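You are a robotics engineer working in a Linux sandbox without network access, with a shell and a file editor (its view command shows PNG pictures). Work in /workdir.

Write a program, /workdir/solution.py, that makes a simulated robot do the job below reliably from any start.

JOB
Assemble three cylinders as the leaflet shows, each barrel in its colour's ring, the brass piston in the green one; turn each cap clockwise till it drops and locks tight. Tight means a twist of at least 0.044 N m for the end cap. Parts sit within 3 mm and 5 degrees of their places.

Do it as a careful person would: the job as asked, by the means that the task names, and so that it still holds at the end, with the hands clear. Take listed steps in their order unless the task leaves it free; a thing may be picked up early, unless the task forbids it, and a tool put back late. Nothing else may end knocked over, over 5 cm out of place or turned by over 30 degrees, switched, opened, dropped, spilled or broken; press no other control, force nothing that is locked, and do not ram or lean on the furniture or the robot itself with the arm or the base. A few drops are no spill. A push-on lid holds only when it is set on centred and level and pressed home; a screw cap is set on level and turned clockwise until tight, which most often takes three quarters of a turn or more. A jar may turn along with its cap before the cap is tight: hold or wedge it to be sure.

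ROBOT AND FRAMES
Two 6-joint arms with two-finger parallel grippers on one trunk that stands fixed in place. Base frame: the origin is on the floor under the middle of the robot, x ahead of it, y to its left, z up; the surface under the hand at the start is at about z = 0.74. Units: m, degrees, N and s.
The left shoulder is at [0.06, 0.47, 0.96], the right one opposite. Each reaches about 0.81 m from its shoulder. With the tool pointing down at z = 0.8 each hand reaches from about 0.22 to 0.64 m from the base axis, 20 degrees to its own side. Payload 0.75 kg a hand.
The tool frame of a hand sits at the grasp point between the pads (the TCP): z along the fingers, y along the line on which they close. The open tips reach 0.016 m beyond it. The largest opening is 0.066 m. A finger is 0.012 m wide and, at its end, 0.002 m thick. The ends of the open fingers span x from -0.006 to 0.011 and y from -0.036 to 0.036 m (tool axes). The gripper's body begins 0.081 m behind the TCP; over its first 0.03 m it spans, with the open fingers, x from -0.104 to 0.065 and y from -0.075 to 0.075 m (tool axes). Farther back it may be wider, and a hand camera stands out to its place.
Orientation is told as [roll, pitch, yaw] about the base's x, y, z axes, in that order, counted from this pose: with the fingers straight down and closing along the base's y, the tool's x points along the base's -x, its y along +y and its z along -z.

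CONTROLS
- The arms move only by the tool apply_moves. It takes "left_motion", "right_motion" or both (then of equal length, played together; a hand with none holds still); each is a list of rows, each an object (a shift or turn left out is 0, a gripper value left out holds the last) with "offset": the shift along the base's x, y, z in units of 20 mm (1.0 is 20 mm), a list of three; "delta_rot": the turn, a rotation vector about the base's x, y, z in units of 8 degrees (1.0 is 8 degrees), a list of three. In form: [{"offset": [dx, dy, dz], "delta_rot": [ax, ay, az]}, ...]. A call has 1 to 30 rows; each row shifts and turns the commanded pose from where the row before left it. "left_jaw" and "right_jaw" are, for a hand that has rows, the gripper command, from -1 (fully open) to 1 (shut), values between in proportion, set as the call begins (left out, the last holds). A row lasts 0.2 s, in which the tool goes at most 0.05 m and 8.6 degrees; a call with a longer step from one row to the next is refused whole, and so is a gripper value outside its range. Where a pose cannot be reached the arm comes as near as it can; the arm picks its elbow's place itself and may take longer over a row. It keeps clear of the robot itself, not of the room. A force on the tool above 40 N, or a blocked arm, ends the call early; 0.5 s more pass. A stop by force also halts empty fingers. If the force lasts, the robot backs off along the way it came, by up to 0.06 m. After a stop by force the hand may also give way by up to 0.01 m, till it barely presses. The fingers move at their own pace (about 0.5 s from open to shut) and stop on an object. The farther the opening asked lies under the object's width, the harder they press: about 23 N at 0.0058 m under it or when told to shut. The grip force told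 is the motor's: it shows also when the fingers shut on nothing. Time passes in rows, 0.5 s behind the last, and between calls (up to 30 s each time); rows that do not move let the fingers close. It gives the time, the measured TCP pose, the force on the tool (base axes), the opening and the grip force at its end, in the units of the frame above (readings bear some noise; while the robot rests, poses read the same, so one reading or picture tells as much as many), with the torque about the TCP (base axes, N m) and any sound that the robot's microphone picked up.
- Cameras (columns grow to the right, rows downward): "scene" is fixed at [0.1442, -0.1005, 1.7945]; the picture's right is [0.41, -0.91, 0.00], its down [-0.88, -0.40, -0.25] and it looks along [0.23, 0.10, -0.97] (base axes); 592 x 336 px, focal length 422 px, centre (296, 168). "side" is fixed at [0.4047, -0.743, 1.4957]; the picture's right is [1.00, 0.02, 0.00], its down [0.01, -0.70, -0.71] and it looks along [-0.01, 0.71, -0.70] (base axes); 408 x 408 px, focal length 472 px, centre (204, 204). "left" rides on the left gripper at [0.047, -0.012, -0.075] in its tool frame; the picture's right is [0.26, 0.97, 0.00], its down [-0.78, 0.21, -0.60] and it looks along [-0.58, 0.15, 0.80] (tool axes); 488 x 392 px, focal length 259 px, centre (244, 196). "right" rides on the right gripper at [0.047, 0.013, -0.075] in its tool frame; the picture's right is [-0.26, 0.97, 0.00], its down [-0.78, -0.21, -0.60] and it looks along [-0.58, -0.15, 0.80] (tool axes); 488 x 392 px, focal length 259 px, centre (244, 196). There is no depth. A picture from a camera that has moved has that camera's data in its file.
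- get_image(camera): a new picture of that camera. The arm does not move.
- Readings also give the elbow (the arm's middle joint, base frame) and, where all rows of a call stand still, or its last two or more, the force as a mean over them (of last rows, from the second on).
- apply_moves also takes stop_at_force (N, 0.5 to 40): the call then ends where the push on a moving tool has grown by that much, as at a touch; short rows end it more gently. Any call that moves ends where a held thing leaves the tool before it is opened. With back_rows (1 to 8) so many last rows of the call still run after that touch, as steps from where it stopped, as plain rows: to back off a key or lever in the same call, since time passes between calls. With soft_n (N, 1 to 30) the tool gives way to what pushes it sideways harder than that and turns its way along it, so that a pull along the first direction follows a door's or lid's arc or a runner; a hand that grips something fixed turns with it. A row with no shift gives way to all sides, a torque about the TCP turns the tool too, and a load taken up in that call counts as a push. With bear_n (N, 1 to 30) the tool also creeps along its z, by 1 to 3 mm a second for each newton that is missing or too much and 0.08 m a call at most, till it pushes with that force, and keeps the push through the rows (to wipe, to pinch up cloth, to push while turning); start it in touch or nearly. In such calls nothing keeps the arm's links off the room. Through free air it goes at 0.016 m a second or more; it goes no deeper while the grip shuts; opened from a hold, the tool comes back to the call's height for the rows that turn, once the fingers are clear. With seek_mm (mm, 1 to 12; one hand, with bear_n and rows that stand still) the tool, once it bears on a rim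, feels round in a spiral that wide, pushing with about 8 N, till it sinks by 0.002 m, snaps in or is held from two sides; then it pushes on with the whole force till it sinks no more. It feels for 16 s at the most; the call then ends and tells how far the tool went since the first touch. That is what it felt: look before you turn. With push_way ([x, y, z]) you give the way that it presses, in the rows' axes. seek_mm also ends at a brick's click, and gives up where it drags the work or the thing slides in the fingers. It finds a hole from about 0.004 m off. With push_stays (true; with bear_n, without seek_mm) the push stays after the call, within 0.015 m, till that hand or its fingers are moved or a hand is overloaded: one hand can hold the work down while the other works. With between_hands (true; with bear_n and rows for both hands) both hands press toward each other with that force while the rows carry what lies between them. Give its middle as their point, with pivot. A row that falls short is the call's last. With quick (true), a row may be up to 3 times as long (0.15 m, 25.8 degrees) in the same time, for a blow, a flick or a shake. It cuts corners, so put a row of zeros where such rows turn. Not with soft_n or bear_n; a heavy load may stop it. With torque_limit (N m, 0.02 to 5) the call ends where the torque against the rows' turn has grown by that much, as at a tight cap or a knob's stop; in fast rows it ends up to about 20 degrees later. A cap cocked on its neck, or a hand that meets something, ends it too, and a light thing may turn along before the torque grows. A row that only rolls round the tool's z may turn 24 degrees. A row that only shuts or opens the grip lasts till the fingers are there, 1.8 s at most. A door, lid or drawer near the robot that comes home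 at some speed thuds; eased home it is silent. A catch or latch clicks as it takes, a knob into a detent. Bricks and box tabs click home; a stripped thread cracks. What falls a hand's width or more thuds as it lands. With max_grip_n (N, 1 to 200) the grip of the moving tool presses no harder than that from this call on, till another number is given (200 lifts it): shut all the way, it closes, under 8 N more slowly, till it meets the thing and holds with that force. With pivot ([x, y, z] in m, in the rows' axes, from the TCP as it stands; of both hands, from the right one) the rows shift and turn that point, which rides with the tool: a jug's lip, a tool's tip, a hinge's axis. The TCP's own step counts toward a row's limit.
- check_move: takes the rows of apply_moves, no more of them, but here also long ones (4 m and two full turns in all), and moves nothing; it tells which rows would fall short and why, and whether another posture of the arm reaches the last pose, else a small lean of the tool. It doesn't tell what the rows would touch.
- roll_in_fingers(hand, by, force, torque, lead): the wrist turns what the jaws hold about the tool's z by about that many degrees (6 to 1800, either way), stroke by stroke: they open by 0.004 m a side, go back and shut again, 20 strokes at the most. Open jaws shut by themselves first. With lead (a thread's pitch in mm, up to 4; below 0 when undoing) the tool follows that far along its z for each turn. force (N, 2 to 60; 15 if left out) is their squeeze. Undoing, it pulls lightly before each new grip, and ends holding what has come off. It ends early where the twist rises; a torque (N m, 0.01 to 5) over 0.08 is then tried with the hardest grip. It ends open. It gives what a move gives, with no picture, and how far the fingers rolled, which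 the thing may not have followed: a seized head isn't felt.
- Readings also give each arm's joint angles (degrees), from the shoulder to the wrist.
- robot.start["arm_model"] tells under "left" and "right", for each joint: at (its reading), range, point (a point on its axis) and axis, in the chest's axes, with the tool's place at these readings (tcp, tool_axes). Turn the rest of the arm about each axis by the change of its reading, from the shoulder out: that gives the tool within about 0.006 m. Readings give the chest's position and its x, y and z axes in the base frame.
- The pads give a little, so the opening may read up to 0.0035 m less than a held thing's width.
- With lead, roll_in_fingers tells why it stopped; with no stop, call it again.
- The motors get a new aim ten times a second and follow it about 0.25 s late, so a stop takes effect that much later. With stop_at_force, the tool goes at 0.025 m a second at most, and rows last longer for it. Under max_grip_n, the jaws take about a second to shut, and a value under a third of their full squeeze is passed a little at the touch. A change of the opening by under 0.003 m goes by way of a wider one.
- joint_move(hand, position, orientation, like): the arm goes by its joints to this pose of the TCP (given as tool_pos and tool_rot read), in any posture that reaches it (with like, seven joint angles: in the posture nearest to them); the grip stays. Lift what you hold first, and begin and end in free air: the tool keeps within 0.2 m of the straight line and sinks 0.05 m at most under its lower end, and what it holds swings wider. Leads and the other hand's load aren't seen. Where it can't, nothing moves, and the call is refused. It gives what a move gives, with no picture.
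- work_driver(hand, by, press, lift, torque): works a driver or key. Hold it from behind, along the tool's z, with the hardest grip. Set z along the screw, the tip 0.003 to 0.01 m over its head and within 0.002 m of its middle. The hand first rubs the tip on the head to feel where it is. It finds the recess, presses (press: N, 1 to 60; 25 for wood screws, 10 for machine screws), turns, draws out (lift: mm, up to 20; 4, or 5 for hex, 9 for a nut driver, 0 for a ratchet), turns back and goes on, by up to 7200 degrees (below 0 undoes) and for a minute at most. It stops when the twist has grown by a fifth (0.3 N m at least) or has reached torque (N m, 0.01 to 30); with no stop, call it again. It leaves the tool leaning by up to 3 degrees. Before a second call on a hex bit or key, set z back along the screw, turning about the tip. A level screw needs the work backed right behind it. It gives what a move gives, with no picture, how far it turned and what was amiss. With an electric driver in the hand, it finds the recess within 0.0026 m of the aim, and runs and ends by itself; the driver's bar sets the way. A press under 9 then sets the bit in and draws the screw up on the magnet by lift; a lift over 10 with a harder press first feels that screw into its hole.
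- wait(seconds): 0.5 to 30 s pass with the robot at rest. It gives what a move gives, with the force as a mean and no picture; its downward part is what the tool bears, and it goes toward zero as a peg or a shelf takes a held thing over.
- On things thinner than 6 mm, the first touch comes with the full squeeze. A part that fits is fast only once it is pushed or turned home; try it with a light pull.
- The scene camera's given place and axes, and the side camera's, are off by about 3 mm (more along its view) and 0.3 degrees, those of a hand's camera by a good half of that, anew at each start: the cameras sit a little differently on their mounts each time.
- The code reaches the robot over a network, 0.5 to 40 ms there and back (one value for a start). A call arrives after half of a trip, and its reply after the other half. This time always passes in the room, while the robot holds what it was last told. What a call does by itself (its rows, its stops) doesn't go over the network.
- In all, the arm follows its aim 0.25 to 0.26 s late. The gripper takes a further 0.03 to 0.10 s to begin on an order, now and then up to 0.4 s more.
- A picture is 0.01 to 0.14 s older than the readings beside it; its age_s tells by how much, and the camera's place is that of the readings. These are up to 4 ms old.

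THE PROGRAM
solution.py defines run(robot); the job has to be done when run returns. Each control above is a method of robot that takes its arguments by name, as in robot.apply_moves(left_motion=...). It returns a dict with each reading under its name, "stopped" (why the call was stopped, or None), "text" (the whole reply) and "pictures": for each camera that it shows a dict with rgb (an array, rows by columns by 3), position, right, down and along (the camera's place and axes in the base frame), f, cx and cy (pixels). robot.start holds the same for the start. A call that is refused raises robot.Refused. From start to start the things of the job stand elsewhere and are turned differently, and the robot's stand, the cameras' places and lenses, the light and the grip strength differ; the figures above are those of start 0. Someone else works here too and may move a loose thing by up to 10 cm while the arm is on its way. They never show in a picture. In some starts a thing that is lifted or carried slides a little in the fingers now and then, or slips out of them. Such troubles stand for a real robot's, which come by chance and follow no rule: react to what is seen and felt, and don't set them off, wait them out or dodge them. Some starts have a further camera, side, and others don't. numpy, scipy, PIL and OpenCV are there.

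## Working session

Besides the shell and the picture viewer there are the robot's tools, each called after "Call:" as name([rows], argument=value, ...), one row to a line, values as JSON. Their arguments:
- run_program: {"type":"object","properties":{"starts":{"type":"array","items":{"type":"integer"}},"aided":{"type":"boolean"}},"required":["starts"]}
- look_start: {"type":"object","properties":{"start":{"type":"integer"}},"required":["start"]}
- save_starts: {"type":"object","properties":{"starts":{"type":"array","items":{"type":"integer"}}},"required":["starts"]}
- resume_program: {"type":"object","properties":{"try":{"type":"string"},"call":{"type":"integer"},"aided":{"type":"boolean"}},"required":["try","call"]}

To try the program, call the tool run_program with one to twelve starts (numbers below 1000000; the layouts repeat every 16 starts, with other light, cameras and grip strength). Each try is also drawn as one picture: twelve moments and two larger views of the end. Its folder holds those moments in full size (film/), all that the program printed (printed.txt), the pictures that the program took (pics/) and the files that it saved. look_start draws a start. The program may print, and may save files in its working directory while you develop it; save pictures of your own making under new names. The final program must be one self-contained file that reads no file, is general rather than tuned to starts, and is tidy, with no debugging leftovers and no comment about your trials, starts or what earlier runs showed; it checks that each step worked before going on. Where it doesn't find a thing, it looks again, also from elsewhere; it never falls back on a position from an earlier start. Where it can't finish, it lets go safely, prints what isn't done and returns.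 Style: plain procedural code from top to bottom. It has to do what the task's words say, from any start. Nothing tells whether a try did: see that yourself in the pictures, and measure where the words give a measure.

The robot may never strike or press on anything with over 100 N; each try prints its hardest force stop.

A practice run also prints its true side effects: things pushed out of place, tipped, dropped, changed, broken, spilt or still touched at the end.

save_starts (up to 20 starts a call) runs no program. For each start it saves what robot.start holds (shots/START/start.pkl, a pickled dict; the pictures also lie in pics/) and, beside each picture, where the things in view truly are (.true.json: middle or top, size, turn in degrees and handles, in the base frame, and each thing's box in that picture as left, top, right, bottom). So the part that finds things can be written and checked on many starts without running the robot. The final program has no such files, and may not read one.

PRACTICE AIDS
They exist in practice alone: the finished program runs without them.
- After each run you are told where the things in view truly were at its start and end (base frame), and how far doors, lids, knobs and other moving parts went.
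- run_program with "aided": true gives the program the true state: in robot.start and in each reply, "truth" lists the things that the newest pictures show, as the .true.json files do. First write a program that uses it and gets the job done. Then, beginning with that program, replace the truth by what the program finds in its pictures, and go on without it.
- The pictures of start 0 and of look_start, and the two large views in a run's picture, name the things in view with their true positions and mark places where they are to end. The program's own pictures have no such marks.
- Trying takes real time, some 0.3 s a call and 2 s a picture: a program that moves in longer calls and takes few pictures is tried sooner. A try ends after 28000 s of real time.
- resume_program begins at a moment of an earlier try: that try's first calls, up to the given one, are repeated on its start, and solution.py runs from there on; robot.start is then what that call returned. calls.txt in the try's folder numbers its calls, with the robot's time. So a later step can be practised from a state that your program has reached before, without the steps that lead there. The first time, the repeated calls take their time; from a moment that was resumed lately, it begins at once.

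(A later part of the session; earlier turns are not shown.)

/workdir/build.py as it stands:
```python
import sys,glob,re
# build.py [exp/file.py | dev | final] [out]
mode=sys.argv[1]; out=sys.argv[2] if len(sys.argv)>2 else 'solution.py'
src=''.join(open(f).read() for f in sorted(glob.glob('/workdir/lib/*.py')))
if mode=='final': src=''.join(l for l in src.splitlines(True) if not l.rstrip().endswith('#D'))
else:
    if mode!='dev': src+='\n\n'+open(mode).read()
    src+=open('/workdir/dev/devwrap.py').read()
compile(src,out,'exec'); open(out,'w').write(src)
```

```bash
cd /workdir && python3 build.py final && wc solution.py && sed -n 1,520p solution.py
```

```text
 1683 10530 80055 solution.py
"""Assembles three cylinders in the jig: barrels, then pistons, then springs, then bayonet caps.

Poses are 4 x 4 matrices in the base frame, lengths are metres and joint angles radians.
"""
import itertools

import cv2
import numpy as np
from scipy.spatial.transform import Rotation

MM = 0.001
DEG = np.pi / 180
TABLE = 0.74
SIDES = {"left": 1, "right": -1}


# ---------------------------------------------------------------- poses

def frame(place=(0, 0, 0), axes=np.eye(3)):
    pose = np.eye(4)
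    pose[:3, :3], pose[:3, 3] = axes, place
    return pose


def rot_y(angle):
    c, s = np.cos(angle), np.sin(angle)
    return np.array([[c, 0, s], [0, 1, 0], [-s, 0, c]])


def rot_z(angle):
    c, s = np.cos(angle), np.sin(angle)
    return np.array([[c, -s, 0], [s, c, 0], [0, 0, 1]])


def invert(pose):
    return frame(-pose[:3, 3] @ pose[:3, :3], pose[:3, :3].T)


def carry(pose, points):
    """Points given in the pose's own frame, told in the frame outside it."""
    return np.asarray(points) @ pose[:3, :3].T + pose[:3, 3]


def raised(pose, height):
    return frame((0, 0, height)) @ pose


def nudged(pose, step):
    """The pose shifted by step[:3] and turned on the spot by the rotation vector step[3:]."""
    return frame(pose[:3, 3] + step[:3], Rotation.from_rotvec(step[3:]).as_matrix() @ pose[:3, :3])


def step_between(a, b):
    turn = Rotation.from_matrix(b[:3, :3] @ a[:3, :3].T).as_rotvec()
    return np.concatenate([b[:3, 3] - a[:3, 3], turn])


def length(vectors):
    return np.linalg.norm(vectors, axis=-1)


def lean(pose):
    """Angle between the pose's z axis and the vertical."""
    return np.arccos(np.clip(pose[2, 2], -1, 1))


def bearing(way):
    return np.arctan2(way[1], way[0])


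def grid(*axes):
    return np.stack(np.meshgrid(*axes, indexing="ij"), -1).reshape(-1, len(axes))


# ---------------------------------------------------------------- arm model

SHOULDER = {"left": np.array([0.06, 0.47, 0.96]), "right": np.array([0.06, -0.47, 0.96])}
UPPER_ARM, FOREARM, WRIST, ELBOW_CRANK = 0.30585, 0.3, 0.1997, 11.227 * DEG
JOINT_SIGNS = {"left": np.array([-1, 1, 1, -1, 1, -1]), "right": np.ones(6)}
JOINT_LOW = np.array([-120, -70, 24, -120, 9, -170]) * DEG
JOINT_HIGH = np.array([120, 69.5, 160, 120, 120, 170]) * DEG
# Spread of the arm's errors: joint offsets, sag per metre of lever, shift of the stand.
ERROR_SPREAD = np.r_[np.array([2, 1, 1, 3, 2, 3]) * DEG, np.array([0.01, 1, 2, 6, 6, 0.01]) * DEG,
                     12 * MM, 12 * MM, 5 * MM]


def forward(hand, q):
    """Tool pose for the joints waist, shoulder, elbow, forearm roll, wrist pitch and wrist roll."""
    forearm = rot_z(q[0]) @ rot_y(q[1] + q[2])
    axes = forearm @ rot_z(q[3]) @ rot_y(q[4]) @ rot_z(q[5])
    upper = rot_z(q[0]) @ rot_y(q[1] + ELBOW_CRANK)
    return frame(SHOULDER[hand] + UPPER_ARM * upper[:, 2] + FOREARM * forearm[:, 2] + WRIST * axes[:, 2], axes)


def inverse(hand, pose):
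    """Joints for a tool pose; beyond reach, those of the stretched arm."""
    wrist = pose[:3, 3] - WRIST * pose[:3, 2] - SHOULDER[hand]
    bend = np.arccos(np.clip((wrist @ wrist - UPPER_ARM ** 2 - FOREARM ** 2) / (2 * UPPER_ARM * FOREARM), -1, 1))
    waist = np.arctan2(wrist[1], wrist[0])
    upper = (np.arctan2(np.hypot(*wrist[:2]), wrist[2])
             - np.arctan2(FOREARM * np.sin(bend), UPPER_ARM + FOREARM * np.cos(bend)))
    rest = (rot_z(waist) @ rot_y(upper + bend)).T @ pose[:3, :3]
    return np.array([waist, upper - ELBOW_CRANK, bend + ELBOW_CRANK, np.arctan2(rest[1, 2], rest[0, 2]),
                     np.arccos(np.clip(rest[2, 2], -1, 1)), np.arctan2(rest[2, 1], -rest[2, 0])])


def jacobian(q, point=(0, 0, 0)):
    """Shift of a point of the tool, and turn of the tool, for a unit turn of each joint."""
    waist = rot_z(q[0])
    forearm = waist @ rot_y(q[1] + q[2])
    rolled = forearm @ rot_z(q[3])
    tool = rolled @ rot_y(q[4]) @ rot_z(q[5])
    elbow = UPPER_ARM * (waist @ rot_y(q[1] + ELBOW_CRANK))[:, 2]
    wrist = elbow + FOREARM * forearm[:, 2]
    axes = np.array([waist[:, 2], waist[:, 1], waist[:, 1], forearm[:, 2], rolled[:, 1], tool[:, 2]])
    pivots = np.array([np.zeros(3), np.zeros(3), elbow, wrist, wrist, wrist])
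    return np.vstack([np.cross(axes, wrist + WRIST * tool[:, 2] + tool @ point - pivots).T, axes.T])


def joint_error(arm, q):
    return arm["errors"][:6] - arm["errors"][6:12] * jacobian(q)[2]


def true_pose(arm, q=None):
    """Where the tool truly is when its joints read q (by default, as they read now)."""
    q = arm["q"] if q is None else q
    return frame(arm["errors"][12:]) @ forward(arm["hand"], q + joint_error(arm, q))


def joints_for(arm, pose):
    """The joint readings at which the tool truly has this pose."""
    q = inverse(arm["hand"], frame(-arm["errors"][12:]) @ pose)
    return q - joint_error(arm, q - arm["errors"][:6])


def outward(arm, place):
    """Level axes whose x points from the arm's shoulder to the place."""
    return rot_z(bearing(place - SHOULDER[arm["hand"]]))


# ---------------------------------------------------------------- motion

# Half the dead band that friction gives each joint, its droop per metre of lever, its stiffness in N m per radian.
PLAY = np.array([0.14, 0.6, 0.35, 0.12, 0.1, 0.3]) * DEG
DROOP = np.array([0, 2.1, 1.7, 1.8, 1.5, 0]) * DEG
STIFFNESS = np.array([45, 260, 240, 60, 55, 10])
FULL_OPENING = 66 * MM
ROW_UNITS = np.repeat([20 * MM, 8 * DEG], 3)
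PINCH = np.array([4.2, 0, 12]) * MM


def new_arm(robot, hand):
    arm = {"robot": robot, "hand": hand, "errors": np.zeros(len(ERROR_SPREAD)), "sightings": [],
           "side": np.zeros(6), "wiggle": 1.2 * DEG, "held": None, "parked": False, "camera known": False,
           "shunned": [], "elbow slack": 0.0}
    take_readings(arm, robot.start)
    arm["aim"], arm["command"] = arm["q"], forward(hand, arm["q"])
    arm["mount"] = invert(forward(hand, arm["q"])) @ camera_pose(robot.start["pictures"][hand])
    return arm


def take_readings(arm, reply):
    """Notes a reply's readings; the tool pose and the joint angles are merged into one set of joints."""
    hand = arm["hand"]
    axes = Rotation.from_euler("xyz", reply[hand + "_tool_rot"], degrees=True).as_matrix() @ rot_y(np.pi)
    q = np.radians(np.delete(reply[hand + "_joint angles"], 2)) * JOINT_SIGNS[hand]
    weight = np.repeat([DEG / MM, 1], 3)
    miss = step_between(forward(hand, q), frame(reply[hand + "_tool_pos"], axes)) * weight
    system = np.vstack([jacobian(q) * weight[:, None], np.eye(6)])
    arm["q"] = q + np.linalg.lstsq(system, np.r_[miss, np.zeros(6)], rcond=None)[0]
    arm["opening"], arm["push"] = reply[hand + "_grip_width"], reply[hand + "_force"][2]
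    arm["reply"] = reply


def balanced(q, push=0.0):
    """The command under which the joints rest at q while the fingers bear down with push newtons."""
    return q + jacobian(q, PINCH)[2] * (DROOP - push / STIFFNESS)


def hold_here(arm):
    """Commands the pose that the arm has, so that its command is known again after a stop."""
    arm["aim"], arm["side"] = arm["q"], np.zeros(6)
    arm["command"] = forward(arm["hand"], balanced(arm["q"]))
    angles = Rotation.from_matrix(arm["command"][:3, :3] @ rot_y(np.pi)).as_euler("xyz", degrees=True)
    try:
        take_readings(arm, arm["robot"].joint_move(
            hand=arm["hand"], position=arm["command"][:3, 3].tolist(), orientation=angles.tolist(),
            like=list(arm["reply"][arm["hand"] + "_joint angles"])))
    except arm["robot"].Refused:
        arm["command"] = forward(arm["hand"], arm["q"])


def send(arm, rows, **options):
    """Plays the rows, and notes how far the elbow's command lies from where its motor would be idle."""
    for first in range(0, len(rows), 30):
        reply = arm["robot"].apply_moves(**{arm["hand"] + "_motion": rows[first:first + 30]}, **options)
        take_readings(arm, reply)
        if reply["stopped"]:
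            hold_here(arm)
            if any(rows):
                raise RuntimeError(reply["stopped"])
    torque = jacobian(arm["q"])[:, 2] @ np.r_[reply[arm["hand"] + "_force"], reply[arm["hand"] + "_torque"]]
    slack = (inverse(arm["hand"], arm["command"]) - balanced(arm["q"]))[2] + torque / STIFFNESS[2]
    arm["elbow slack"] += 0.3 * (np.clip(slack, -1.5 * DEG, 1.5 * DEG) - arm["elbow slack"])


def poses_between(hand, start, end):
    """Poses, at most one row apart, that lead evenly from one set of joints to another."""
    count = 1
    while True:
        poses = [forward(hand, q) for q in np.linspace(start, end, count + 1)]
        steps = np.array([step_between(a, b) for a, b in zip(poses, poses[1:])])
        excess = max(length(steps[:, :3]).max() / 0.04, length(steps[:, 3:]).max() / (8.4 * DEG))
        if excess <= 1:
            return poses[1:]
        count = int(np.ceil(count * excess))


def rows_to(arm, q):
    """The rows that move the arm's command to these joints, rounded as the robot would round them."""
    rows = []
    for pose in poses_between(arm["hand"], inverse(arm["hand"], arm["command"]), q):
        step = np.round(step_between(arm["command"], pose) / ROW_UNITS / 0.005) * 0.005
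        arm["command"] = nudged(arm["command"], step * ROW_UNITS)
        rows.append({"offset": step[:3].tolist(), "delta_rot": step[3:].tolist()})
    return rows


def within_range(path):
    """A list of joint readings, with each joint held at its end where the path would pass that."""
    return np.clip(np.unwrap(path, axis=0), JOINT_LOW - 2 * DEG, JOINT_HIGH + DEG)


def drive(arm, path, rest=2, push=0.0, **options):
    """Follows a list of joint readings, allowing for friction, while bearing down with push newtons."""
    rows = []
    for q, force in zip(within_range([arm["aim"], *path])[1:], np.broadcast_to(push, len(path))):
        arm["side"] = np.clip(arm["side"] + (q - arm["aim"]) / (0.1 * DEG), -1, 1)
        if force:
            arm["side"][1] = 1
        rows += rows_to(arm, balanced(q, force) + arm["side"] * PLAY)
        arm["aim"] = q
    send(arm, rows + [{}] * rest, **options)
    if abs(arm["q"] - arm["aim"])[:5].max() > 2.5 * DEG:
        arm["shunned"].append(arm["aim"])
        hold_here(arm)
        raise RuntimeError("the arm has fallen short")


def line(arm, start, goal, pace):
    """Joints that lead the tool in a straight line, by pace at a time."""
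    step = step_between(start, goal)
    count = int(max(length(step[:3]) / pace, length(step[3:]) / (7 * DEG))) + 1
    return [joints_for(arm, nudged(start, step * (i + 1) / count)) for i in range(count)]


def glide(arm, goal, pace=10 * MM, **options):
    drive(arm, line(arm, true_pose(arm, arm["aim"]), goal, pace), **options)


def joint_step(arm, miss, point, free):
    """The turns of the free joints that shift a point of the tool by miss[:3], and turn it by miss[3:] if they can."""
    weight = np.array([1, 1, 1, 0.02, 0.02, 0.02])
    turns = np.linalg.lstsq(jacobian(arm["q"], point) * free * weight[:, None], miss * weight, rcond=None)[0]
    return turns * free


def trim(arm, turns):
    """Turns the joints a little, without bearing down hard.

    A joint that has stuck is urged on harder, and one that is to stay is eased. The arm ignores tiny
    orders, so each comes with a small roll of the wrist, to and fro.
    """
    rest, side = balanced(arm["q"]), np.sign(turns)
    rest[2] += arm["elbow slack"]
    urge = inverse(arm["hand"], arm["command"]) - rest
    urge[:3] = (side * np.maximum(side * urge, 0.7 * PLAY))[:3]
    urge[5] = arm["wiggle"] = -arm["wiggle"]
    command = rest + np.clip(urge + turns, -3 * DEG, 3 * DEG)
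    command[1] = min(command[1], balanced(arm["q"], 9.0)[1] + PLAY[1])
    send(arm, rows_to(arm, command))
    arm["aim"], arm["side"] = arm["q"], np.zeros(6)


def settle(arm, goal, across=0.9 * MM, upward=1.6 * MM, point=PINCH, tries=10):
    """In free air: trims the joints till a point of the tool is where the goal pose has it.

    The big joints move in jerks, so the last millimetres are left to the wrist.
    """
    for _ in range(tries):
        pose = true_pose(arm)
        miss = np.r_[carry(goal, point) - carry(pose, point), step_between(pose, goal)[3:]]
        if length(miss[:2]) < across and abs(miss[2]) < upward and length(miss[3:5]) < DEG + across / WRIST:
            return True
        off = abs(joints_for(arm, goal) - arm["q"]) / DEG
        free = np.array([off[0] > 0.3, abs(miss[2]) > 0.8 * upward or off[2] > 0.8, off[2] > 0.8, 1, 1, 1])
        trim(arm, 0.6 * joint_step(arm, miss, point, free))
    return False


def jaw_order(arm, opening, force=200):
    return {arm["hand"] + "_jaw": float(np.clip(1 - 2 * opening / FULL_OPENING, -1, 1)), "max_grip_n": force}


def set_jaws(arm, opening, force=200, rows=4):
    send(arm, [{}] * rows, **jaw_order(arm, opening, force))


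# ---------------------------------------------------------------- shapes

def circle(radius, z, y=0.0, count=None):
    """Points of a level circle, each followed by its tangent."""
    angle = np.linspace(0, 2 * np.pi, count or int(np.clip(radius * 4, 12, 64)), endpoint=False)
    c, s = np.cos(angle), np.sin(angle)
    return np.column_stack([radius * c * MM, (y + radius * s) * MM, np.full_like(c, z * MM), -s, c, 0 * c])


def segment(start, end, count):
    way = np.subtract(end, start)
    points = start + (np.arange(count)[:, None] + 0.5) / count * way
    return np.hstack([points * MM, np.tile(way / length(way), (count, 1))])


def make_shape(edges, tubes=(), walls=()):
    """A shape from millimetres: its edges, the solid tubes (y, outer, inner, bottom, top) that hide
    what lies behind them, and the round walls (radius, bottom, top) whose outlines show."""
    return {"edges": np.vstack(edges), "tubes": np.reshape(tubes, (-1, 5)) * MM, "walls": list(walls)}


def barrel_shape(bore):
    rims = [(20, 0), (20, 25), (12.55, 23.4), (bore, 23.4)]
    return make_shape([circle(*rim) for rim in rims],
                      [(0, 20, 17.7, 0, 25), (0, 12.55, bore, 0, 23.4), (0, 20, -1, 0, 3)], [(20, 0, 25)])


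def piston_shape(disc):
    rims = [(disc, 0), (disc, 4.2), (3.75, 22), (1.5, 22)]
    return make_shape([circle(radius, z, count=int(8 * radius)) for radius, z in rims],
                      [(0, disc, -1, 0, 4.2), (0, 3.75, -1, 0, 22)], [(disc, 0, 4.2), (3.75, 4.2, 22)])


def jig_shape():
    edges, tubes = [], []
    for y in (-81, 0, 81):
        edges += [circle(27.2, 7.8, y), circle(27.2, 0, y), circle(20.7, 6.45, y), circle(20.7, 0, y)]
        tubes += [(y, 27.2, 22.05, -1, 7.8), (y, 27.2, 20.7, -1, 6.45)]
    for side in (-1, 1):
        edges += [segment((40 * side, -126, 0), (40 * side, 126, 0), 50),
                  segment((-40, 126 * side, 0), (40, 126 * side, 0), 16)]
    return make_shape(edges, tubes)


SHAPES = {
    "jig": jig_shape(),
    "yellow barrel": barrel_shape(10.5), "green barrel": barrel_shape(8.5), "white barrel": barrel_shape(10.5),
    "red piston": piston_shape(10), "brass piston": piston_shape(8),
    "spring": make_shape([circle(7.5, 0), circle(7.5, 16)], [(0, 7.7, 6.3, 0, 16)], [(7.5, 0, 16)]),
    "cap": make_shape([circle(20.27, 5), circle(20.27, 8), circle(5, 8)], [(0, 20.27, 5, 5, 8)]),
}
COIL = np.array([(7 * np.cos(9 * np.pi * t), 7 * np.sin(9 * np.pi * t), 0.8 + 14.4 * t)
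                 for t in np.linspace(0, 1, 91)]) * MM
PLATE, STAND = 14 * MM, 20 * MM
RING_PITCH = 81 * MM
RINGS = {"yellow": 1, "green": 0, "white": -1}
# Radius and height of each kind of part.
SIZES = {kind: (shape["tubes"][:, 1].max(), shape["tubes"][:, 4].max()) for kind, shape in SHAPES.items()}
# Half the depth, half the width and the height of the leaflet, which stands like a tent.
LEAFLET = np.array([96.5, 210, 265]) * MM
# One finger in the tool frame, in millimetres, with y counted outward from its pad.
FINGER_EDGES = [((0, 0, 16.6), (5, 0, 16.1), 10), ((-1.3, 0.1, 14.8), (-21, 5.64, -40), 40),
                ((9.9, 4.15, 12), (16.2, 18.8, -20), 30)]
FINGER_CORNERS = np.array([(9.5, 0, 16.3), (-1.2, 0, 16.6), (9.5, 2.6, 16.3), (-1.2, 2.6, 16.6), (-21, 5.6, -40),
                           (18.8, 6, -37), (19.5, 26.6, -37), (-21, 27, -40), (-28, 6, -60), (-28, 30, -60)])
FINGER_COLOUR = np.array([30, 31.5, 33.3])
KNUCKLE_CORNERS = np.array([(18.8, 6, -36), (19.5, 27, -36), (27, 5.5, -45), (27, 27, -44), (-28, 6, -60),
                            (-28, 30, -60), (27, 5.5, -62), (27, 30, -62)])


def ring_pose(jig, ring):
    return jig @ frame((0, RINGS[ring] * RING_PITCH, 0))


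def on_finger(points, side, opening):
    return (np.asarray(points) + (0, opening / 2 / MM, 0)) * (1, side, 1)


def outline(shape, eye):
    """The edges of a shape and the outlines of its walls, seen from a place in its own frame."""
    pieces = [shape["edges"]]
    for radius, bottom, top in shape["walls"]:
        if length(eye[:2]) > 1.5 * radius * MM:
            for side in (-1, 1):
                angle = np.arctan2(eye[1], eye[0]) + side * np.arccos(radius * MM / length(eye[:2]))
                x, y = radius * np.cos(angle), radius * np.sin(angle)
                count = int((top - bottom) * length(eye[:2]) / length(eye) / 1.5) + 1
                pieces.append(segment((x, y, bottom), (x, y, top), count))
    return np.vstack(pieces)


def hidden(points, eye, tubes):
    """Which points lie behind one of the tubes, seen from the eye."""
    skin = 0.12 * MM
    ray = eye - points
    rise = np.where(abs(ray[:, 2]) < 1e-9, 1e-9, ray[:, 2])
    a = (ray[:, :2] ** 2).sum(1) + 1e-15
    behind = np.zeros(len(points), bool)
    for y, outer, inner, bottom, top in tubes:
        start = points[:, :2] - (0, y)
        b, c = (start * ray[:, :2]).sum(1), (start ** 2).sum(1)
        enter, leave = np.sort(np.clip((np.array([[bottom + skin], [top - skin]]) - points[:, 2]) / rise, 0, 1), 0)
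        nearest, first, last = (a * t * t + 2 * b * t + c for t in (np.clip(-b / a, enter, leave), enter, leave))
        behind |= (leave > enter) & (nearest < (outer - skin) ** 2) & (np.sqrt(np.maximum(first, last)) > inner + skin)
    return behind


# ---------------------------------------------------------------- pictures

def camera_pose(picture):
    axes = np.column_stack([picture["right"], picture["down"], picture["along"]])
    return frame(picture["position"], Rotation.from_matrix(axes).as_matrix())


def make_view(picture, camera):
    image = cv2.GaussianBlur(picture["rgb"].astype(np.float32), (0, 0), 0.6)
    clear = np.zeros(image.shape[:2], np.float32)
    clear[4:-4, 4:-4] = 1
    return {"image": image, "clear": clear, "camera": camera, "f": picture["f"],
            "middle": np.array([picture["cx"], picture["cy"]]) - 0.5}


def project(view, points):
    local = carry(invert(view["camera"]), points)
    return local[..., :2] / np.maximum(local[..., 2:], 2 * MM) * view["f"] + view["middle"]


def sample(image, pixels):
    """The image's values at pixel places of any array shape; zero outside it."""
    flat = pixels.reshape(-1, 2).astype(np.float32)
    padded = np.vstack([flat, np.zeros((1024 - len(flat) % 1024, 2), np.float32)]).reshape(-1, 1024, 2)
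    values = cv2.remap(image, padded, None, cv2.INTER_LINEAR).reshape((-1,) + image.shape[2:])
    return values[:len(flat)].reshape(pixels.shape[:-1] + image.shape[2:])


def balance_colours(view):
    """Takes out the colour cast that shows on the grey fingers."""
    grey = np.median(view["image"][4:-4:3, 4:-4:3][view["clear"][4:-4:3, 4:-4:3] == 0], 0)
    gain = (FINGER_COLOUR / (grey + 1)) ** 0.7
    view["image"] *= np.float32(gain / gain[1])


def hand_view(arm):
    """A new picture from the hand, with the fingers masked out and the colours balanced."""
    picture = arm["robot"].get_image(camera=arm["hand"])["pictures"][arm["hand"]]
    tool = true_pose(arm)
    view = dict(make_view(picture, tool @ arm["mount"]), tool=tool, arm=arm, q=arm["q"], held=arm["held"])
    for side, corners in itertools.product((-1, 1), (FINGER_CORNERS, KNUCKLE_CORNERS)):
        pixels = project(view, carry(tool, on_finger(corners, side, arm["opening"]) * MM))
        hull = cv2.convexHull(np.round(pixels).astype(np.int32))
        cv2.fillConvexPoly(view["clear"], hull, 0)
        cv2.polylines(view["clear"], [hull], True, 0, 7)
    balance_colours(view)
    return view


def visible_edges(view, shape, pose, blockers=()):
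    """The outline points that a view should show: in the base frame, in pixels, and their normals."""
    eye = view["camera"][:3, 3]
    edges = outline(shape, carry(invert(pose), eye))
    points = carry(pose, edges[:, :3])
    pixels = project(view, points)
    along = project(view, carry(pose, edges[:, :3] + 0.1 * MM * edges[:, 3:])) - pixels
    normals = along[:, ::-1] * (1, -1) / (length(along)[:, None] + 1e-12)
    shown = sample(view["clear"], pixels) > 0.99
    for other, place in [(shape, pose), *blockers]:
        shown &= ~hidden(carry(invert(place), points), carry(invert(place), eye), other["tubes"])
    return points[shown], pixels[shown], normals[shown]


def edge_map(view):
    """Strength of the picture's edges, from 0 to 1, times the cosine and sine of their doubled angle."""
    if view.get("edges") is None:
        dx, dy = (cv2.Sobel(view["image"], cv2.CV_32F, *order, scale=1 / 8) for order in ((1, 0), (0, 1)))
        doubled = np.dstack([(dx * dx - dy * dy).sum(2), 2 * (dx * dy).sum(2)])
        strength = np.sqrt(length(doubled))[..., None] + 1e-6
        view["edges"] = (doubled / (strength * (strength + 6))).astype(np.float32)
    return view["edges"]


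def edge_match(view, pixels, normals):
    """How well the picture's edges agree with these, from -1 to 1 at each pixel."""
    doubled = np.stack([normals[..., 0] ** 2 - normals[..., 1] ** 2, 2 * normals[..., 0] * normals[..., 1]], -1)
    return (sample(edge_map(view), pixels) * doubled).sum(-1) * sample(view["clear"], pixels)


def level_shifts(reach, pitch):
    """A grid of level shifts; the reach is one number, or one for x and one for y."""
    counts = (np.broadcast_to(reach, 2) / pitch).astype(int)
    return grid(*[np.arange(-count, count + 1) * pitch for count in counts], [0])


def sweep(view, shape, pose, reach, blockers=()):
    """The pose, shifted on the level by up to reach, at which the shape's outline matches best."""
    points, _, normals = visible_edges(view, shape, pose, blockers)
    shifts = level_shifts(reach, 1.5 * length(pose[:3, 3] - view["camera"][:3, 3]) / view["f"])
    score = edge_match(view, project(view, points + shifts[:, None]), normals).sum(1)
    return frame(shifts[np.argmax(score - length(shifts))]) @ pose


def edges_near(view, pixels, normals, reach):
    """For each pixel, the distance along its normal to the likeliest edge within reach, or nan."""
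    steps = np.arange(-reach - 1, reach + 1.01, 0.5)
    line = pixels[:, None] + steps[:, None] * normals[:, None]
    aside = (normals[:, ::-1] * (1, -1))[:, None]
    profile = sum(sample(view["image"], line + k * aside) for k in (-1, 0, 1)) / 3
    slope = length(profile[:, 2:] - profile[:, :-2])
    before, here, after = slope[:, :-2], slope[:, 1:-1], slope[:, 2:]
    peak = (here > before) & (here >= after) & (here > 4) & (sample(view["clear"], line[:, 2:-2]) > 0.5)
    offsets = steps[2:-2] + 0.25 * (before - after) / np.minimum(before - 2 * here + after, -1e-6)
    merit = peak * here * np.exp(-0.5 * (steps[2:-2] / (0.6 * reach)) ** 2)
    return np.where(peak.any(1), offsets[np.arange(len(pixels)), merit.argmax(1)], np.nan)
```

```bash
cd /workdir && ls -d lib* && sed -n 520,1000p solution.py
```

```text
lib
lib_034
lib_036
lib_040
lib_041
lib_ok033
lib_old1
lib_old2
lib_old3
    return np.where(peak.any(1), offsets[np.arange(len(pixels)), merit.argmax(1)], np.nan)


def pixel_slopes(view, points, normals, pivot):
    """Movement of each point along its normal in the picture, for a shift and a turn about the pivot."""
    local = carry(invert(view["camera"]), points)
    depth = local[:, 2:]
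    way = np.hstack([normals, -(normals * local[:, :2]).sum(1, keepdims=True) / depth]) * view["f"] / depth
    way = way @ view["camera"][:3, :3].T
    return np.hstack([way, np.cross(points - pivot, way)])


def fit_shape(view, shape, pose, spread, blockers=(), reaches=(4, 3, 2, 2)):
    """Fits a pose to the picture's edges; spread tells how far it may shift (mm) and turn (degrees).

    Gives the pose, the share of the outline that was found, and the information matrix of the fit.
    """
    prior = np.diag(1 / (np.array(spread) * np.repeat([MM, DEG], 3)) ** 2)
    total, share, information = np.zeros(6), 0.0, np.zeros((6, 6))
    for reach in reaches:
        current = nudged(pose, total)
        points, pixels, normals = visible_edges(view, shape, current, blockers)
        if len(points) < 12:
            return pose, 0.0, np.zeros((6, 6))
        offsets = edges_near(view, pixels, normals, reach)
        found = np.isfinite(offsets)
        slopes = pixel_slopes(view, points[found], normals[found], current[:3, 3])
        target = offsets[found] + slopes @ total
        for scale in np.linspace(reach / 2, reach / 5, 6):
            weight = 1 / (1 + ((target - slopes @ total) / scale) ** 2)
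            information = slopes.T @ (slopes * weight[:, None])
            total = np.linalg.solve(information + prior, slopes.T @ (weight * target))
        share = np.sum(abs(target - slopes @ total) < 0.7) / len(points)
    return nudged(pose, total), share, information


def darkness(view, size):
    """How much darker each pixel is than its surroundings, for things thinner than size pixels."""
    if size not in view:
        bright = view["image"] @ np.float32([0.15, 0.35, 0.5])
        disc = cv2.getStructuringElement(cv2.MORPH_ELLIPSE, (size, size))
        around = cv2.morphologyEx(bright, cv2.MORPH_CLOSE, disc)
        view[size] = (around - bright) / (around + 12) * view["clear"]
    return view[size]


def coil_match(view, pose):
    """Correlation between the dark lines in the picture and a spring drawn at this pose."""
    middle = carry(pose, (0, 0, 8 * MM))
    scale = view["f"] * MM / max(carry(invert(view["camera"]), middle)[2], 0.05)
    half = int(14 * scale) + 2
    corner = np.round(project(view, middle)).astype(int) - half
    window = np.s_[corner[1]:corner[1] + 2 * half, corner[0]:corner[0] + 2 * half]
    clear = view["clear"][window] > 0
    if corner.min() < 0 or clear.shape != (2 * half, 2 * half) or clear.mean() < 0.4:
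        return 0.0
    drawn = np.zeros((6 * half, 6 * half), np.uint8)
    wire = np.round(((project(view, carry(pose, COIL)) - corner) * 3 + 1) * 16).astype(np.int32)
    cv2.polylines(drawn, [wire], False, 255, max(1, round(3 * scale - 1)), cv2.LINE_AA, 4)
    drawn = cv2.resize(drawn, clear.shape, interpolation=cv2.INTER_AREA).astype(np.float32)
    a, b = cv2.GaussianBlur(drawn, (0, 0), 0.9)[clear], darkness(view, 4 * int(1.5 * scale) + 5)[window][clear]
    return float(np.mean((a - a.mean()) * b) / ((a.std() + 1) * np.hypot(b.std(), 0.02)))


def fit_spring(view, pose, spread, reach):
    """Fits a spring's pose within reach of a guess; gives the pose and how well it matches."""
    scale = view["f"] * MM / length(pose[:3, 3] - view["camera"][:3, 3])
    shifts = level_shifts(reach, 1.2 * MM / scale)
    guesses = []
    for angle in np.arange(0, 360, 45) * DEG:
        turned = pose @ frame(axes=rot_z(angle))
        dark = sample(darkness(view, 4 * int(1.5 * scale) + 5), project(view, carry(turned, COIL) + shifts[:, None]))
        guesses.append(frame(shifts[np.sqrt(dark).mean(1).argmax()]) @ turned)
    guess = max(guesses, key=lambda p: coil_match(view, p)) @ frame((0, 0, 8 * MM))
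    spread = np.r_[np.array(spread) * np.repeat([MM, DEG], 3), 10]

    def placed(x):
        return nudged(guess, x[:6]) @ frame((0, 0, -8 * MM), rot_z(x[6]))

    def merit(x):
        return coil_match(view, placed(x)) - 0.004 * np.sum((x / spread) ** 2)

    ray = guess[:3, 3] - view["camera"][:3, 3]
    moves = np.vstack([np.diag(np.minimum(spread, [0.6 * MM] * 3 + [4 * DEG] * 3 + [25 * DEG])),
                       np.r_[2 * MM * ray / length(ray), np.zeros(4)]])
    best = np.zeros(7)
    for size in (1, 1, 1, 1, 0.5, 0.5, 0.5, 0.25, 0.25):
        for move in moves * size:
            best = max((best, best + move, best - move), key=merit)
    return placed(best), coil_match(view, placed(best))


def locate(view, kind, pose, reach, spread, blockers=()):
    """A part's pose near a guess, and how sure the match is, from 0 to 1."""
    if kind == "spring":
        return fit_spring(view, pose, spread, reach)
    if "piston" in kind:
        shade = np.log(view["image"].sum(2) + 24) / 2
        view = dict(view, image=100 * np.dstack([tint(view).real, tint(view).imag, shade]), edges=None)
    return fit_shape(view, SHAPES[kind], sweep(view, SHAPES[kind], pose, reach, blockers), spread, blockers)[:2]


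# ---------------------------------------------------------------- calibration

def calibrate_camera(arm):
    """Finds how the camera sits on its mount from the edges of the open fingers."""
    edges = [segment(on_finger(start, side, arm["opening"]), on_finger(end, side, arm["opening"]), count)
             for side in (-1, 1) for start, end, count in FINGER_EDGES]
    picture = arm["robot"].get_image(camera=arm["hand"])["pictures"][arm["hand"]]
    view = make_view(picture, arm["mount"])
    points, _, normals = visible_edges(view, make_shape(edges), frame())
    shifts = grid(*[np.arange(-5, 5.1, 0.5) * MM] * 3)
    score = edge_match(view, project(view, points[::3] + shifts[:, None]), normals[::3]).sum(1)
    fingers, share, _ = fit_shape(view, make_shape(edges), frame(shifts[score.argmax()]), (2, 2, 2, 0.02, 0.02, 0.02))
    if share > 0.6:
        arm.update({"mount": invert(fingers) @ arm["mount"], "camera known": True})


def learn_errors(arm, view, jig, seen, information):
    """Refits the arm's errors to all its sightings of the jig; the newest count most."""
    tool = jig @ invert(seen) @ view["tool"]
    to_jig = np.eye(6)
    to_jig[:3, 3:] = np.cross(jig[:3, 3] - tool[:3, 3], np.eye(3))
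    scatter = np.linalg.inv(to_jig.T @ information @ to_jig + np.eye(6))
    arm["sightings"].append((view["q"], tool, scatter + np.diag(np.repeat([0.7 * MM, 0.25 * DEG], 3) ** 2)))
    for _ in range(2):
        normal, pull = np.diag(ERROR_SPREAD ** -2.0), -arm["errors"] / ERROR_SPREAD ** 2
        for q, pose, spread in arm["sightings"][-40:]:
            joints = jacobian(q + joint_error(arm, q))
            slopes = np.hstack([joints, -joints * jacobian(q)[2], np.eye(6)[:, :3]])
            weighted = slopes.T @ np.linalg.inv(spread)
            normal += weighted @ slopes
            pull += weighted @ step_between(true_pose(arm, q), pose)
        arm["errors"] = arm["errors"] + np.linalg.solve(normal, pull)


# ---------------------------------------------------------------- finding things

CELL = 2 * MM
FIELD = np.stack(np.meshgrid(np.arange(0.14, 0.86, CELL), np.arange(-0.56, 0.56, CELL), [TABLE], indexing="ij"),
                 -1)[:, :, 0]
# Hue in degrees, narrowness, and the saturation at which a colour counts fully.
COLOURS = {"red": (-7, 2, 0.5), "cap": (51, 3, 0.4), "brass": (65, 1.2, 0.15), "yellow": (83, 2.5, 0.3),
           "green": (154, 1.5, 0.3), "mat": (-139, 1, 0.3)}


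def tint(view):
    """Each pixel's colour regardless of its brightness, as a complex number."""
    if "tint" not in view:
        r, g, b = np.log(view["image"] + 8).transpose(2, 0, 1)
        view["tint"] = r - g + 1j * (g - b)
    return view["tint"]


def colour_map(view, colour):
    """How much each pixel looks like the colour, from 0 to 1."""
    if colour not in view:
        if colour == "white":
            value = np.minimum((0.22 - abs(tint(view))) / 0.08, (view["image"][..., 1] - 100) / 40)
        else:
            hue, narrowness, full = COLOURS[colour]
            turned = tint(view) * np.complex64(np.exp(-1j * hue * DEG))
            value = (turned.real - narrowness * abs(turned.imag)) / full
        view[colour] = np.clip(value, 0, 1) * view["clear"]
    return view[colour]


def zone_kernel(*zones):
    """A filter for maps of the field that adds up the means of round zones (weight, inner, outer radius)."""
    half = int(max(zone[2] for zone in zones) / CELL) + 1
    radius = np.hypot(*np.mgrid[-half:half + 1, -half:half + 1]) * CELL
    masks = [(weight, (radius >= inner) & (radius < outer)) for weight, inner, outer in zones]
    return sum(weight * mask / mask.sum() for weight, mask in masks)


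def find_jig(view):
    """The jig's pose, from a green and a yellow ring one pitch apart, or None."""
    pixels = project(view, FIELD + (0, 0, PLATE + 7 * MM))
    kernel = zone_kernel((1, 20 * MM, 28 * MM), (-1, 0, 15 * MM), (-1, 32 * MM, 36 * MM))
    green, yellow = (cv2.filter2D(np.sqrt(sample(colour_map(view, colour), pixels)), -1, kernel).ravel()
                     for colour in ("green", "yellow"))
    places = FIELD.reshape(-1, 3) + (0, 0, PLATE)
    middle = places[green.argmax()]
    yellow *= abs(length(places - middle) - RING_PITCH) < 8 * MM
    if green.max() < 0.25 or yellow.max() < 0.15:
        return None
    return frame(middle, rot_z(bearing(places[yellow.argmax()] - middle) - np.pi / 2))


def find_leaflet(views, jig):
    """The leaflet's pose, as that of the white sheet that stands out best against the mat."""
    depth, width, height = LEAFLET
    slope = np.array([[depth, 0, height] / np.hypot(depth, height), [0, 1, 0]])
    best = np.array([jig[0, 3] + 0.3, jig[1, 3], 0])
    for pitch, count in ((16 * MM, 12), (6 * MM, 4), (3 * MM, 3)):
        border = [np.vstack([grid([inset], np.linspace(-0.95, 0.95, 16) * width),
                             grid(np.linspace(0.02, 0.15, 8), [inset - width, width - inset])]) @ slope - (depth, 0, 0)
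                  for inset in (pitch + 2 * MM, -pitch - 2 * MM)]
        steps = np.arange(-count, count + 1) * pitch
        places = grid(best[0] + steps, best[1] + steps, [TABLE])
        turns = best[2] + steps / width * 0.7
        score = np.zeros((len(turns), len(places)))
        for view, (i, turn) in itertools.product(views, enumerate(turns)):
            contrast = colour_map(view, "white") - colour_map(view, "mat")
            inside, outside = (sample(contrast, project(view, points @ rot_z(turn).T + places[:, None])).sum(1)
                               for points in border)
            score[i] += inside - outside
        i, j = np.unravel_index(score.argmax(), score.shape)
        best = np.r_[places[j, :2], turns[i]]
    return frame((*best[:2], TABLE), rot_z(best[2]))


def cover(view, mask, points, border=1):
    """Blanks in a mask of the picture all that lies among these points."""
    hull = cv2.convexHull(np.round(np.clip(project(view, points), -20000, 20000)).astype(np.int32))
    cv2.fillConvexPoly(mask, hull, 0)
    cv2.polylines(mask, [hull], True, 0, border)


def likeness(view, kind):
    """How much each pixel looks like a part of this kind, from 0 to 1."""
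    size = 4 * int(2 * view["f"] * MM / (view["camera"][2, 3] - TABLE)) + 7
    if kind == "spring":
        others = sum(colour_map(view, colour) for colour in ("red", "cap", "brass", "green", "white"))
        lit = cv2.morphologyEx(view["image"][..., 2], cv2.MORPH_CLOSE, np.ones((size, size))) > 65
        return np.clip(4 * darkness(view, size) - 0.15, 0, 1) * lit * np.clip(1 - cv2.blur(others, (size, size)), 0.3, 1)
    if kind == "white barrel":
        white = cv2.morphologyEx(colour_map(view, "white"), cv2.MORPH_CLOSE, np.ones((size, size)))
        return white * np.clip(8 * darkness(view, size), 0, 1.5)
    return colour_map(view, kind.split()[0])


def ground(world, kind, place):
    """The height at which a part would stand here."""
    if np.all(abs(carry(invert(world["jig"]), place)[:2]) < (0.04, 0.126)):
        return TABLE + PLATE
    on_stand = any(length(pose[:2, 3] - place[:2]) < 25 * MM for pose in world["stand"])
    return TABLE + STAND * (on_stand if world["stand"] else kind == "cap")


def is_ringed(view, pose):
    """Whether a thin dark line runs all round the place of a spring, with nothing coloured inside."""
    middle = carry(pose, (0, 0, 8 * MM))
    scale = view["f"] * MM / max(carry(invert(view["camera"]), middle)[2], 0.05)
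    pixels = project(view, middle) + scale * np.arange(4, 12, 0.5)[:, None, None] * circle(1, 0, count=36)[:, :2] / MM
    shown = sample(view["clear"], pixels).min(0) > 0.99
    dark = sample(darkness(view, 4 * int(scale / 2) + 5), pixels).max(0)
    coloured = sum(sample(colour_map(view, colour), pixels[:6]).mean() for colour in ("red", "brass", "cap"))
    return shown.mean() > 0.4 and np.percentile(dark[shown], 10) > 0.045 and coloured < 0.15


def looks_right(view, kind, pose):
    """Whether a part's top has its colour."""
    if kind == "spring":
        return is_ringed(view, pose)
    radius, height = np.array(SIZES[kind]) / MM
    face = circle(radius - 2, 4.2) if "piston" in kind else circle(18.8, height)
    pixels = project(view, carry(pose, face[:, :3]))
    return sample(colour_map(view, kind.split()[0]), pixels).sum() > 0.45 * sample(view["clear"], pixels).sum()


def spot_parts(world, view, kind):
    """The loose parts of one kind that a view seems to show."""
    radius, height = SIZES[kind]
    marks = likeness(view, kind).astype(np.float32)
    cover(view, marks, carry(world["leaflet"], LEAFLET * [(x, y, 1 - abs(x)) for x in (-1, 0, 1) for y in (-1, 1)]))
    for part in world["fitted"]:
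        cover(view, marks, carry(part["pose"], SHAPES[part["kind"]]["edges"][:, :3]), 3)
    for ring in RINGS if radius < 15 * MM else ():
        cover(view, marks, carry(ring_pose(world["jig"], ring), circle(28, 4)[:, :3]), 3)
    middle = FIELD + (0, 0, STAND / 2 * (kind == "cap") + height * (0.3 if "piston" in kind else 0.6))
    kernel = zone_kernel((1, 0, radius), (-1.5, radius + 7 * MM, radius + 13 * MM))
    response = cv2.filter2D(sample(marks, project(view, middle)), -1, kernel)
    eye = view["camera"][:3, 3]
    response *= (length(FIELD - world["jig"][:3, 3]) < 0.46) & (length(FIELD - eye) < 1.6 * (eye[2] - TABLE))
    peaks = (response > 0.2) & (response == cv2.dilate(response, np.ones((15, 15))))
    parts = []
    for place in middle[peaks][np.argsort(-response[peaks])][:12]:
        guess = frame((*place[:2], ground(world, kind, place)))
        pose, score = locate(view, kind, guess, 0.75 * radius, (4, 4, depth_spread(kind), 0.5, 0.5, 0.1))
        if looks_right(view, kind, pose):
            parts.append({"kind": kind, "pose": pose, "score": score, "range": length(place - eye)})
    return parts


# ---------------------------------------------------------------- planning

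YAWS = np.arange(0, 360, 10) * DEG
TILTS = np.array([-40, -34, -27, -20, -10, 0, 10, 20, 30, 36, 42, 47, 52, 57]) * DEG
SIGHT = np.array([-0.44, 0, 0.9])
HOPELESS = 60.0
BODY = np.vstack([grid([-104, -62], np.linspace(-75, 75, 5), [-95, -140]),
                  grid([-20, 22, 65], np.linspace(-75, 75, 5), [-81]), grid([38, 60], [-24, 0, 24], [-68]),
                  grid([-40, 40], [-40, 40], [-160, -230])]) * MM
FINGER = np.vstack([tip + np.linspace(0, 1, 9)[:, None] ** 1.6 * np.subtract(root, tip) for tip, root in [
    ((-1.2, 0, 16.6), (-21, 5.6, -40)), ((-1.2, 2.6, 16.6), (-21, 27, -40)), ((4, 2.6, 16.5), (0, 27, -40)),
    ((10, 2.6, 16.4), (20, 27, -40)), ((10, 0, 16.4), (20, 6, -40))]])
# An obstacle is an upright box with rounded corners: x, y, yaw, half length, half width, radius, top.
ROBOT_STAND = (-0.33, 0, 0, 0.5, 1, 0, TABLE + 0.09)
# The robot keeps these points of its hand this far from its stand.
KNUCKLES, KEEP_OFF = np.array([(0, 30, -45), (0, -30, -45)]) * MM, 43 * MM


def box(pose, half_length, half_width, radius, height):
    return (*pose[:2, 3], bearing(pose[:, 0]), half_length, half_width, radius, pose[2, 3] + height)


def obstacles(world, but=None):
    """All that stands on the table, but for the parts at one place."""
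    boxes = [ROBOT_STAND]
    if world["jig"] is not None:
        boxes += [box(world["jig"], 0.04, 0.126, 0, 0)]
        boxes += [box(ring_pose(world["jig"], ring), 0, 0, 27.2 * MM, 7.8 * MM) for ring in RINGS]
    if world["leaflet"] is not None:
        boxes += [box(world["leaflet"], LEAFLET[0] * (1 - level), LEAFLET[1], 0, LEAFLET[2] * (level + 0.1))
                  for level in np.arange(0, 1, 0.1)]
    boxes += [box(pose, 0, 0, 30 * MM, 0) for pose in world["stand"]]
    for part in world["loose"] + world["fitted"]:
        if but is None or length(part["pose"][:2, 3] - but[:2]) > 6 * MM:
            size = SIZES[part["kind"]]
            boxes += [box(part["pose"], 0, 0, size[0], size[1])]
    return np.array(boxes)


def gap(points, boxes):
    """The least distance between the points and the boxes; below zero if a point is inside one."""
    x, y, yaw, half_length, half_width, radius, top = boxes.T
    dx, dy = points[:, :1] - x, points[:, 1:2] - y
    a = abs(dx * np.cos(yaw) + dy * np.sin(yaw)) - half_length
    b = abs(dy * np.cos(yaw) - dx * np.sin(yaw)) - half_width
    beside = np.hypot(np.maximum(a, 0), np.maximum(b, 0)) + np.minimum(np.maximum(a, b), 0) - radius
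    return np.maximum(beside, points[:, 2:] - top).min()


def finger_gap(pose, opening, boxes):
    return gap(carry(pose, np.vstack([on_finger(FINGER, side, opening) for side in (-1, 1)]) * MM), boxes)


def body_gap(pose, boxes):
    points = carry(pose, BODY)
    return min(gap(points, boxes), points[:, 2].min() - TABLE - 8 * MM)


def stand_gap(arm, q):
    return gap(carry(forward(arm["hand"], q), KNUCKLES), np.array([ROBOT_STAND])) - KEEP_OFF


def hand_pose(place, yaw, tilt, back=0.0):
    """The pose that pinches at the place, or stands back from it along the camera's line of sight.

    The fingers close on the level; with a tilt below zero the camera is on the upper side.
    """
    axes = rot_z(yaw) @ rot_y(np.pi - tilt)
    return frame(place - axes @ (PINCH + back * SIGHT), axes)


def strain(arm, pose, opening, boxes):
    """How awkward a pose is: a stretched arm, a straight wrist, joints near their ends, little room."""
    q = joints_for(arm, pose)
    spare = np.minimum(q - JOINT_LOW, JOINT_HIGH - q) / DEG
    if spare.min() < 0:
        return HOPELESS
    lacks = np.r_[(np.array([10, 9.5, 31, 30, 23, 12]) - spare) / (5, 3, 12, 20, 9, 6),
                  (7 - finger_gap(pose, opening, boxes) / MM) / 2, (20 - body_gap(pose, boxes) / MM) / 4,
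                  (12 - stand_gap(arm, q) / MM) / 4,
                  [4 - length(q - failed) / (10 * DEG) for failed in arm["shunned"]]]
    return min(np.sum(np.maximum(lacks, 0) ** 2) + 0.2 * q[3] ** 2, HOPELESS)


def detour(arm, pose):
    return 0.15 * abs(inverse(arm["hand"], pose) - arm["q"]).max() + 0.3 * arm["parked"]


def route(arm, goal, boxes):
    """Joints that lead up, across and down to the goal, as low as is clear of the obstacles."""
    start = true_pose(arm, arm["aim"])
    margin = 0.015 if arm["held"] is None else 0.03
    best_room, best_path = -1.0, None
    for height, inward in sorted(grid([0.07, 0.09, 0.12, 0.17, 0.32], [0, 0.06, 0.12]), key=sum):
        ends = [raised(pose, max(TABLE + height - pose[2, 3], 0)) for pose in (start, goal)]
        first, last = (within_range([joints_for(arm, low), joints_for(arm, high)])[1]
                       for low, high in zip((start, goal), ends))
        poses = []
        for t in np.linspace(0, 1, len(poses_between(arm["hand"], first, last)) + 2):
            pose = true_pose(arm, first + t * (last - first))
            pose[:3, 3] -= inward * np.sin(np.pi * t) * outward(arm, pose[:3, 3])[:, 0]
            pose[2, 3] = (1 - t) * ends[0][2, 3] + t * ends[1][2, 3]
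            poses.append(pose)
        path = np.unwrap([joints_for(arm, pose) for pose in poses], axis=0)
        room = min(min(finger_gap(pose, arm["opening"], boxes) - margin, body_gap(pose, boxes) - 0.02)
                   for pose in poses[1:-1])
        room -= max(np.max(JOINT_LOW - path), np.max(path - JOINT_HIGH), 3 * DEG) - 3 * DEG
        if room > best_room:
            best_room, best_path = room, path
        if room >= 0:
            break
    return best_path


def travel(world, arm, goal, opening=None):
    """Takes the hand to a pose in free air, with the other arm out of the way."""
    for other in world["arms"]:
        if other is not arm:
            park(world, other)
    arm["parked"] = False
    follow_route(world, arm, goal, opening)


def follow_route(world, arm, goal, opening=None):
    across = route(arm, goal, obstacles(world))
    up = line(arm, true_pose(arm, arm["aim"]), true_pose(arm, across[0]), 0.02)
    down = line(arm, true_pose(arm, across[-1]), goal, 0.015)
    drive(arm, [*up, *across, *down], **({} if opening is None else jaw_order(arm, opening)))


def park(world, arm):
    if not arm["parked"]:
        follow_route(world, arm, hand_pose(np.array([0.36, 0.44 * SIDES[arm["hand"]], TABLE + 0.29]), 0, 0))
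        arm["parked"] = True


def viewpoint(world, arms, place, back, yaws=YAWS[::2], tilts=TILTS, best_tilt=-27 * DEG):
    """The arm and the pose that suit best for a look at the place."""
    boxes = obstacles(world)
    options = []
    for arm, yaw, tilt in itertools.product(arms, yaws, tilts):
        pose = hand_pose(place, yaw, tilt, back)
        cost = strain(arm, pose, FULL_OPENING, boxes) + detour(arm, pose) + 3 * abs(tilt - best_tilt)
        options.append((cost, arm, pose))
    cost, arm, pose = min(options, key=lambda option: option[0])
    return (arm, pose) if cost < HOPELESS / 3 else (None, None)


# ---------------------------------------------------------------- looking round

# Places on the left arm's side that are looked at from high up; the right arm's are their mirror images.
OVERVIEW = [(0.42, 0), (0.31, 0.26), (0.6, 0.29)]
# Looks at the jig from unlike postures: shift along it, distance, yaw from the shoulder's bearing, tilt.
PROBES = [(0.04, 0.13, -140, -35), (0.06, 0.06, 155, -25), (0.04, 0.07, 50, 25), (0.06, 0.1, -10, 10)]


def blockers_in(world, view):
    """The fitted parts and the part in the hand, as shapes and poses."""
    parts = [(SHAPES[part["kind"]], part["pose"]) for part in world["fitted"] if part["kind"] != "spring"]
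    if view["held"] is not None:
        parts.append((SHAPES[view["held"]["kind"]], view["tool"] @ view["held"]["pose"]))
    return parts


def reckon_camera(view):
    """Places a hand view anew, by what is now known of its arm's errors."""
    view["tool"] = true_pose(view["arm"], view["q"])
    view["camera"] = view["tool"] @ view["arm"]["mount"]


def sight_jig(world, view):
    """Gives the jig's pose as a hand view shows it, or None, and learns the arm's errors from it."""
    reckon_camera(view)
    arm, blockers = view["arm"], blockers_in(world, view)
    rough = len(arm["sightings"]) < 5
    guess = find_jig(view) if rough else None
    if guess is None and arm["sightings"]:
        guess = world["jig"]
    if guess is None or len(visible_edges(view, SHAPES["jig"], guess, blockers)[0]) < (300 if rough else 120):
        return None
    guess = sweep(view, SHAPES["jig"], guess, 8 * MM if rough else 4 * MM, blockers)
    spread, reaches = ((20, 20, 20, 5, 5, 5), (6, 4, 3, 2, 2)) if rough else ((4, 4, 4, 1.5, 1.5, 1.5), (3, 3, 2, 2))
    seen, share, information = fit_shape(view, SHAPES["jig"], guess, spread, blockers, reaches)
    if share < 0.55:
        return None
    learn_errors(arm, view, world["jig"], seen, information)
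    seen = invert(view["tool"]) @ seen
    reckon_camera(view)
    return view["tool"] @ seen


def look(world, arm):
    view = hand_view(arm)
    view["jig"] = sight_jig(world, view)
    return view
```

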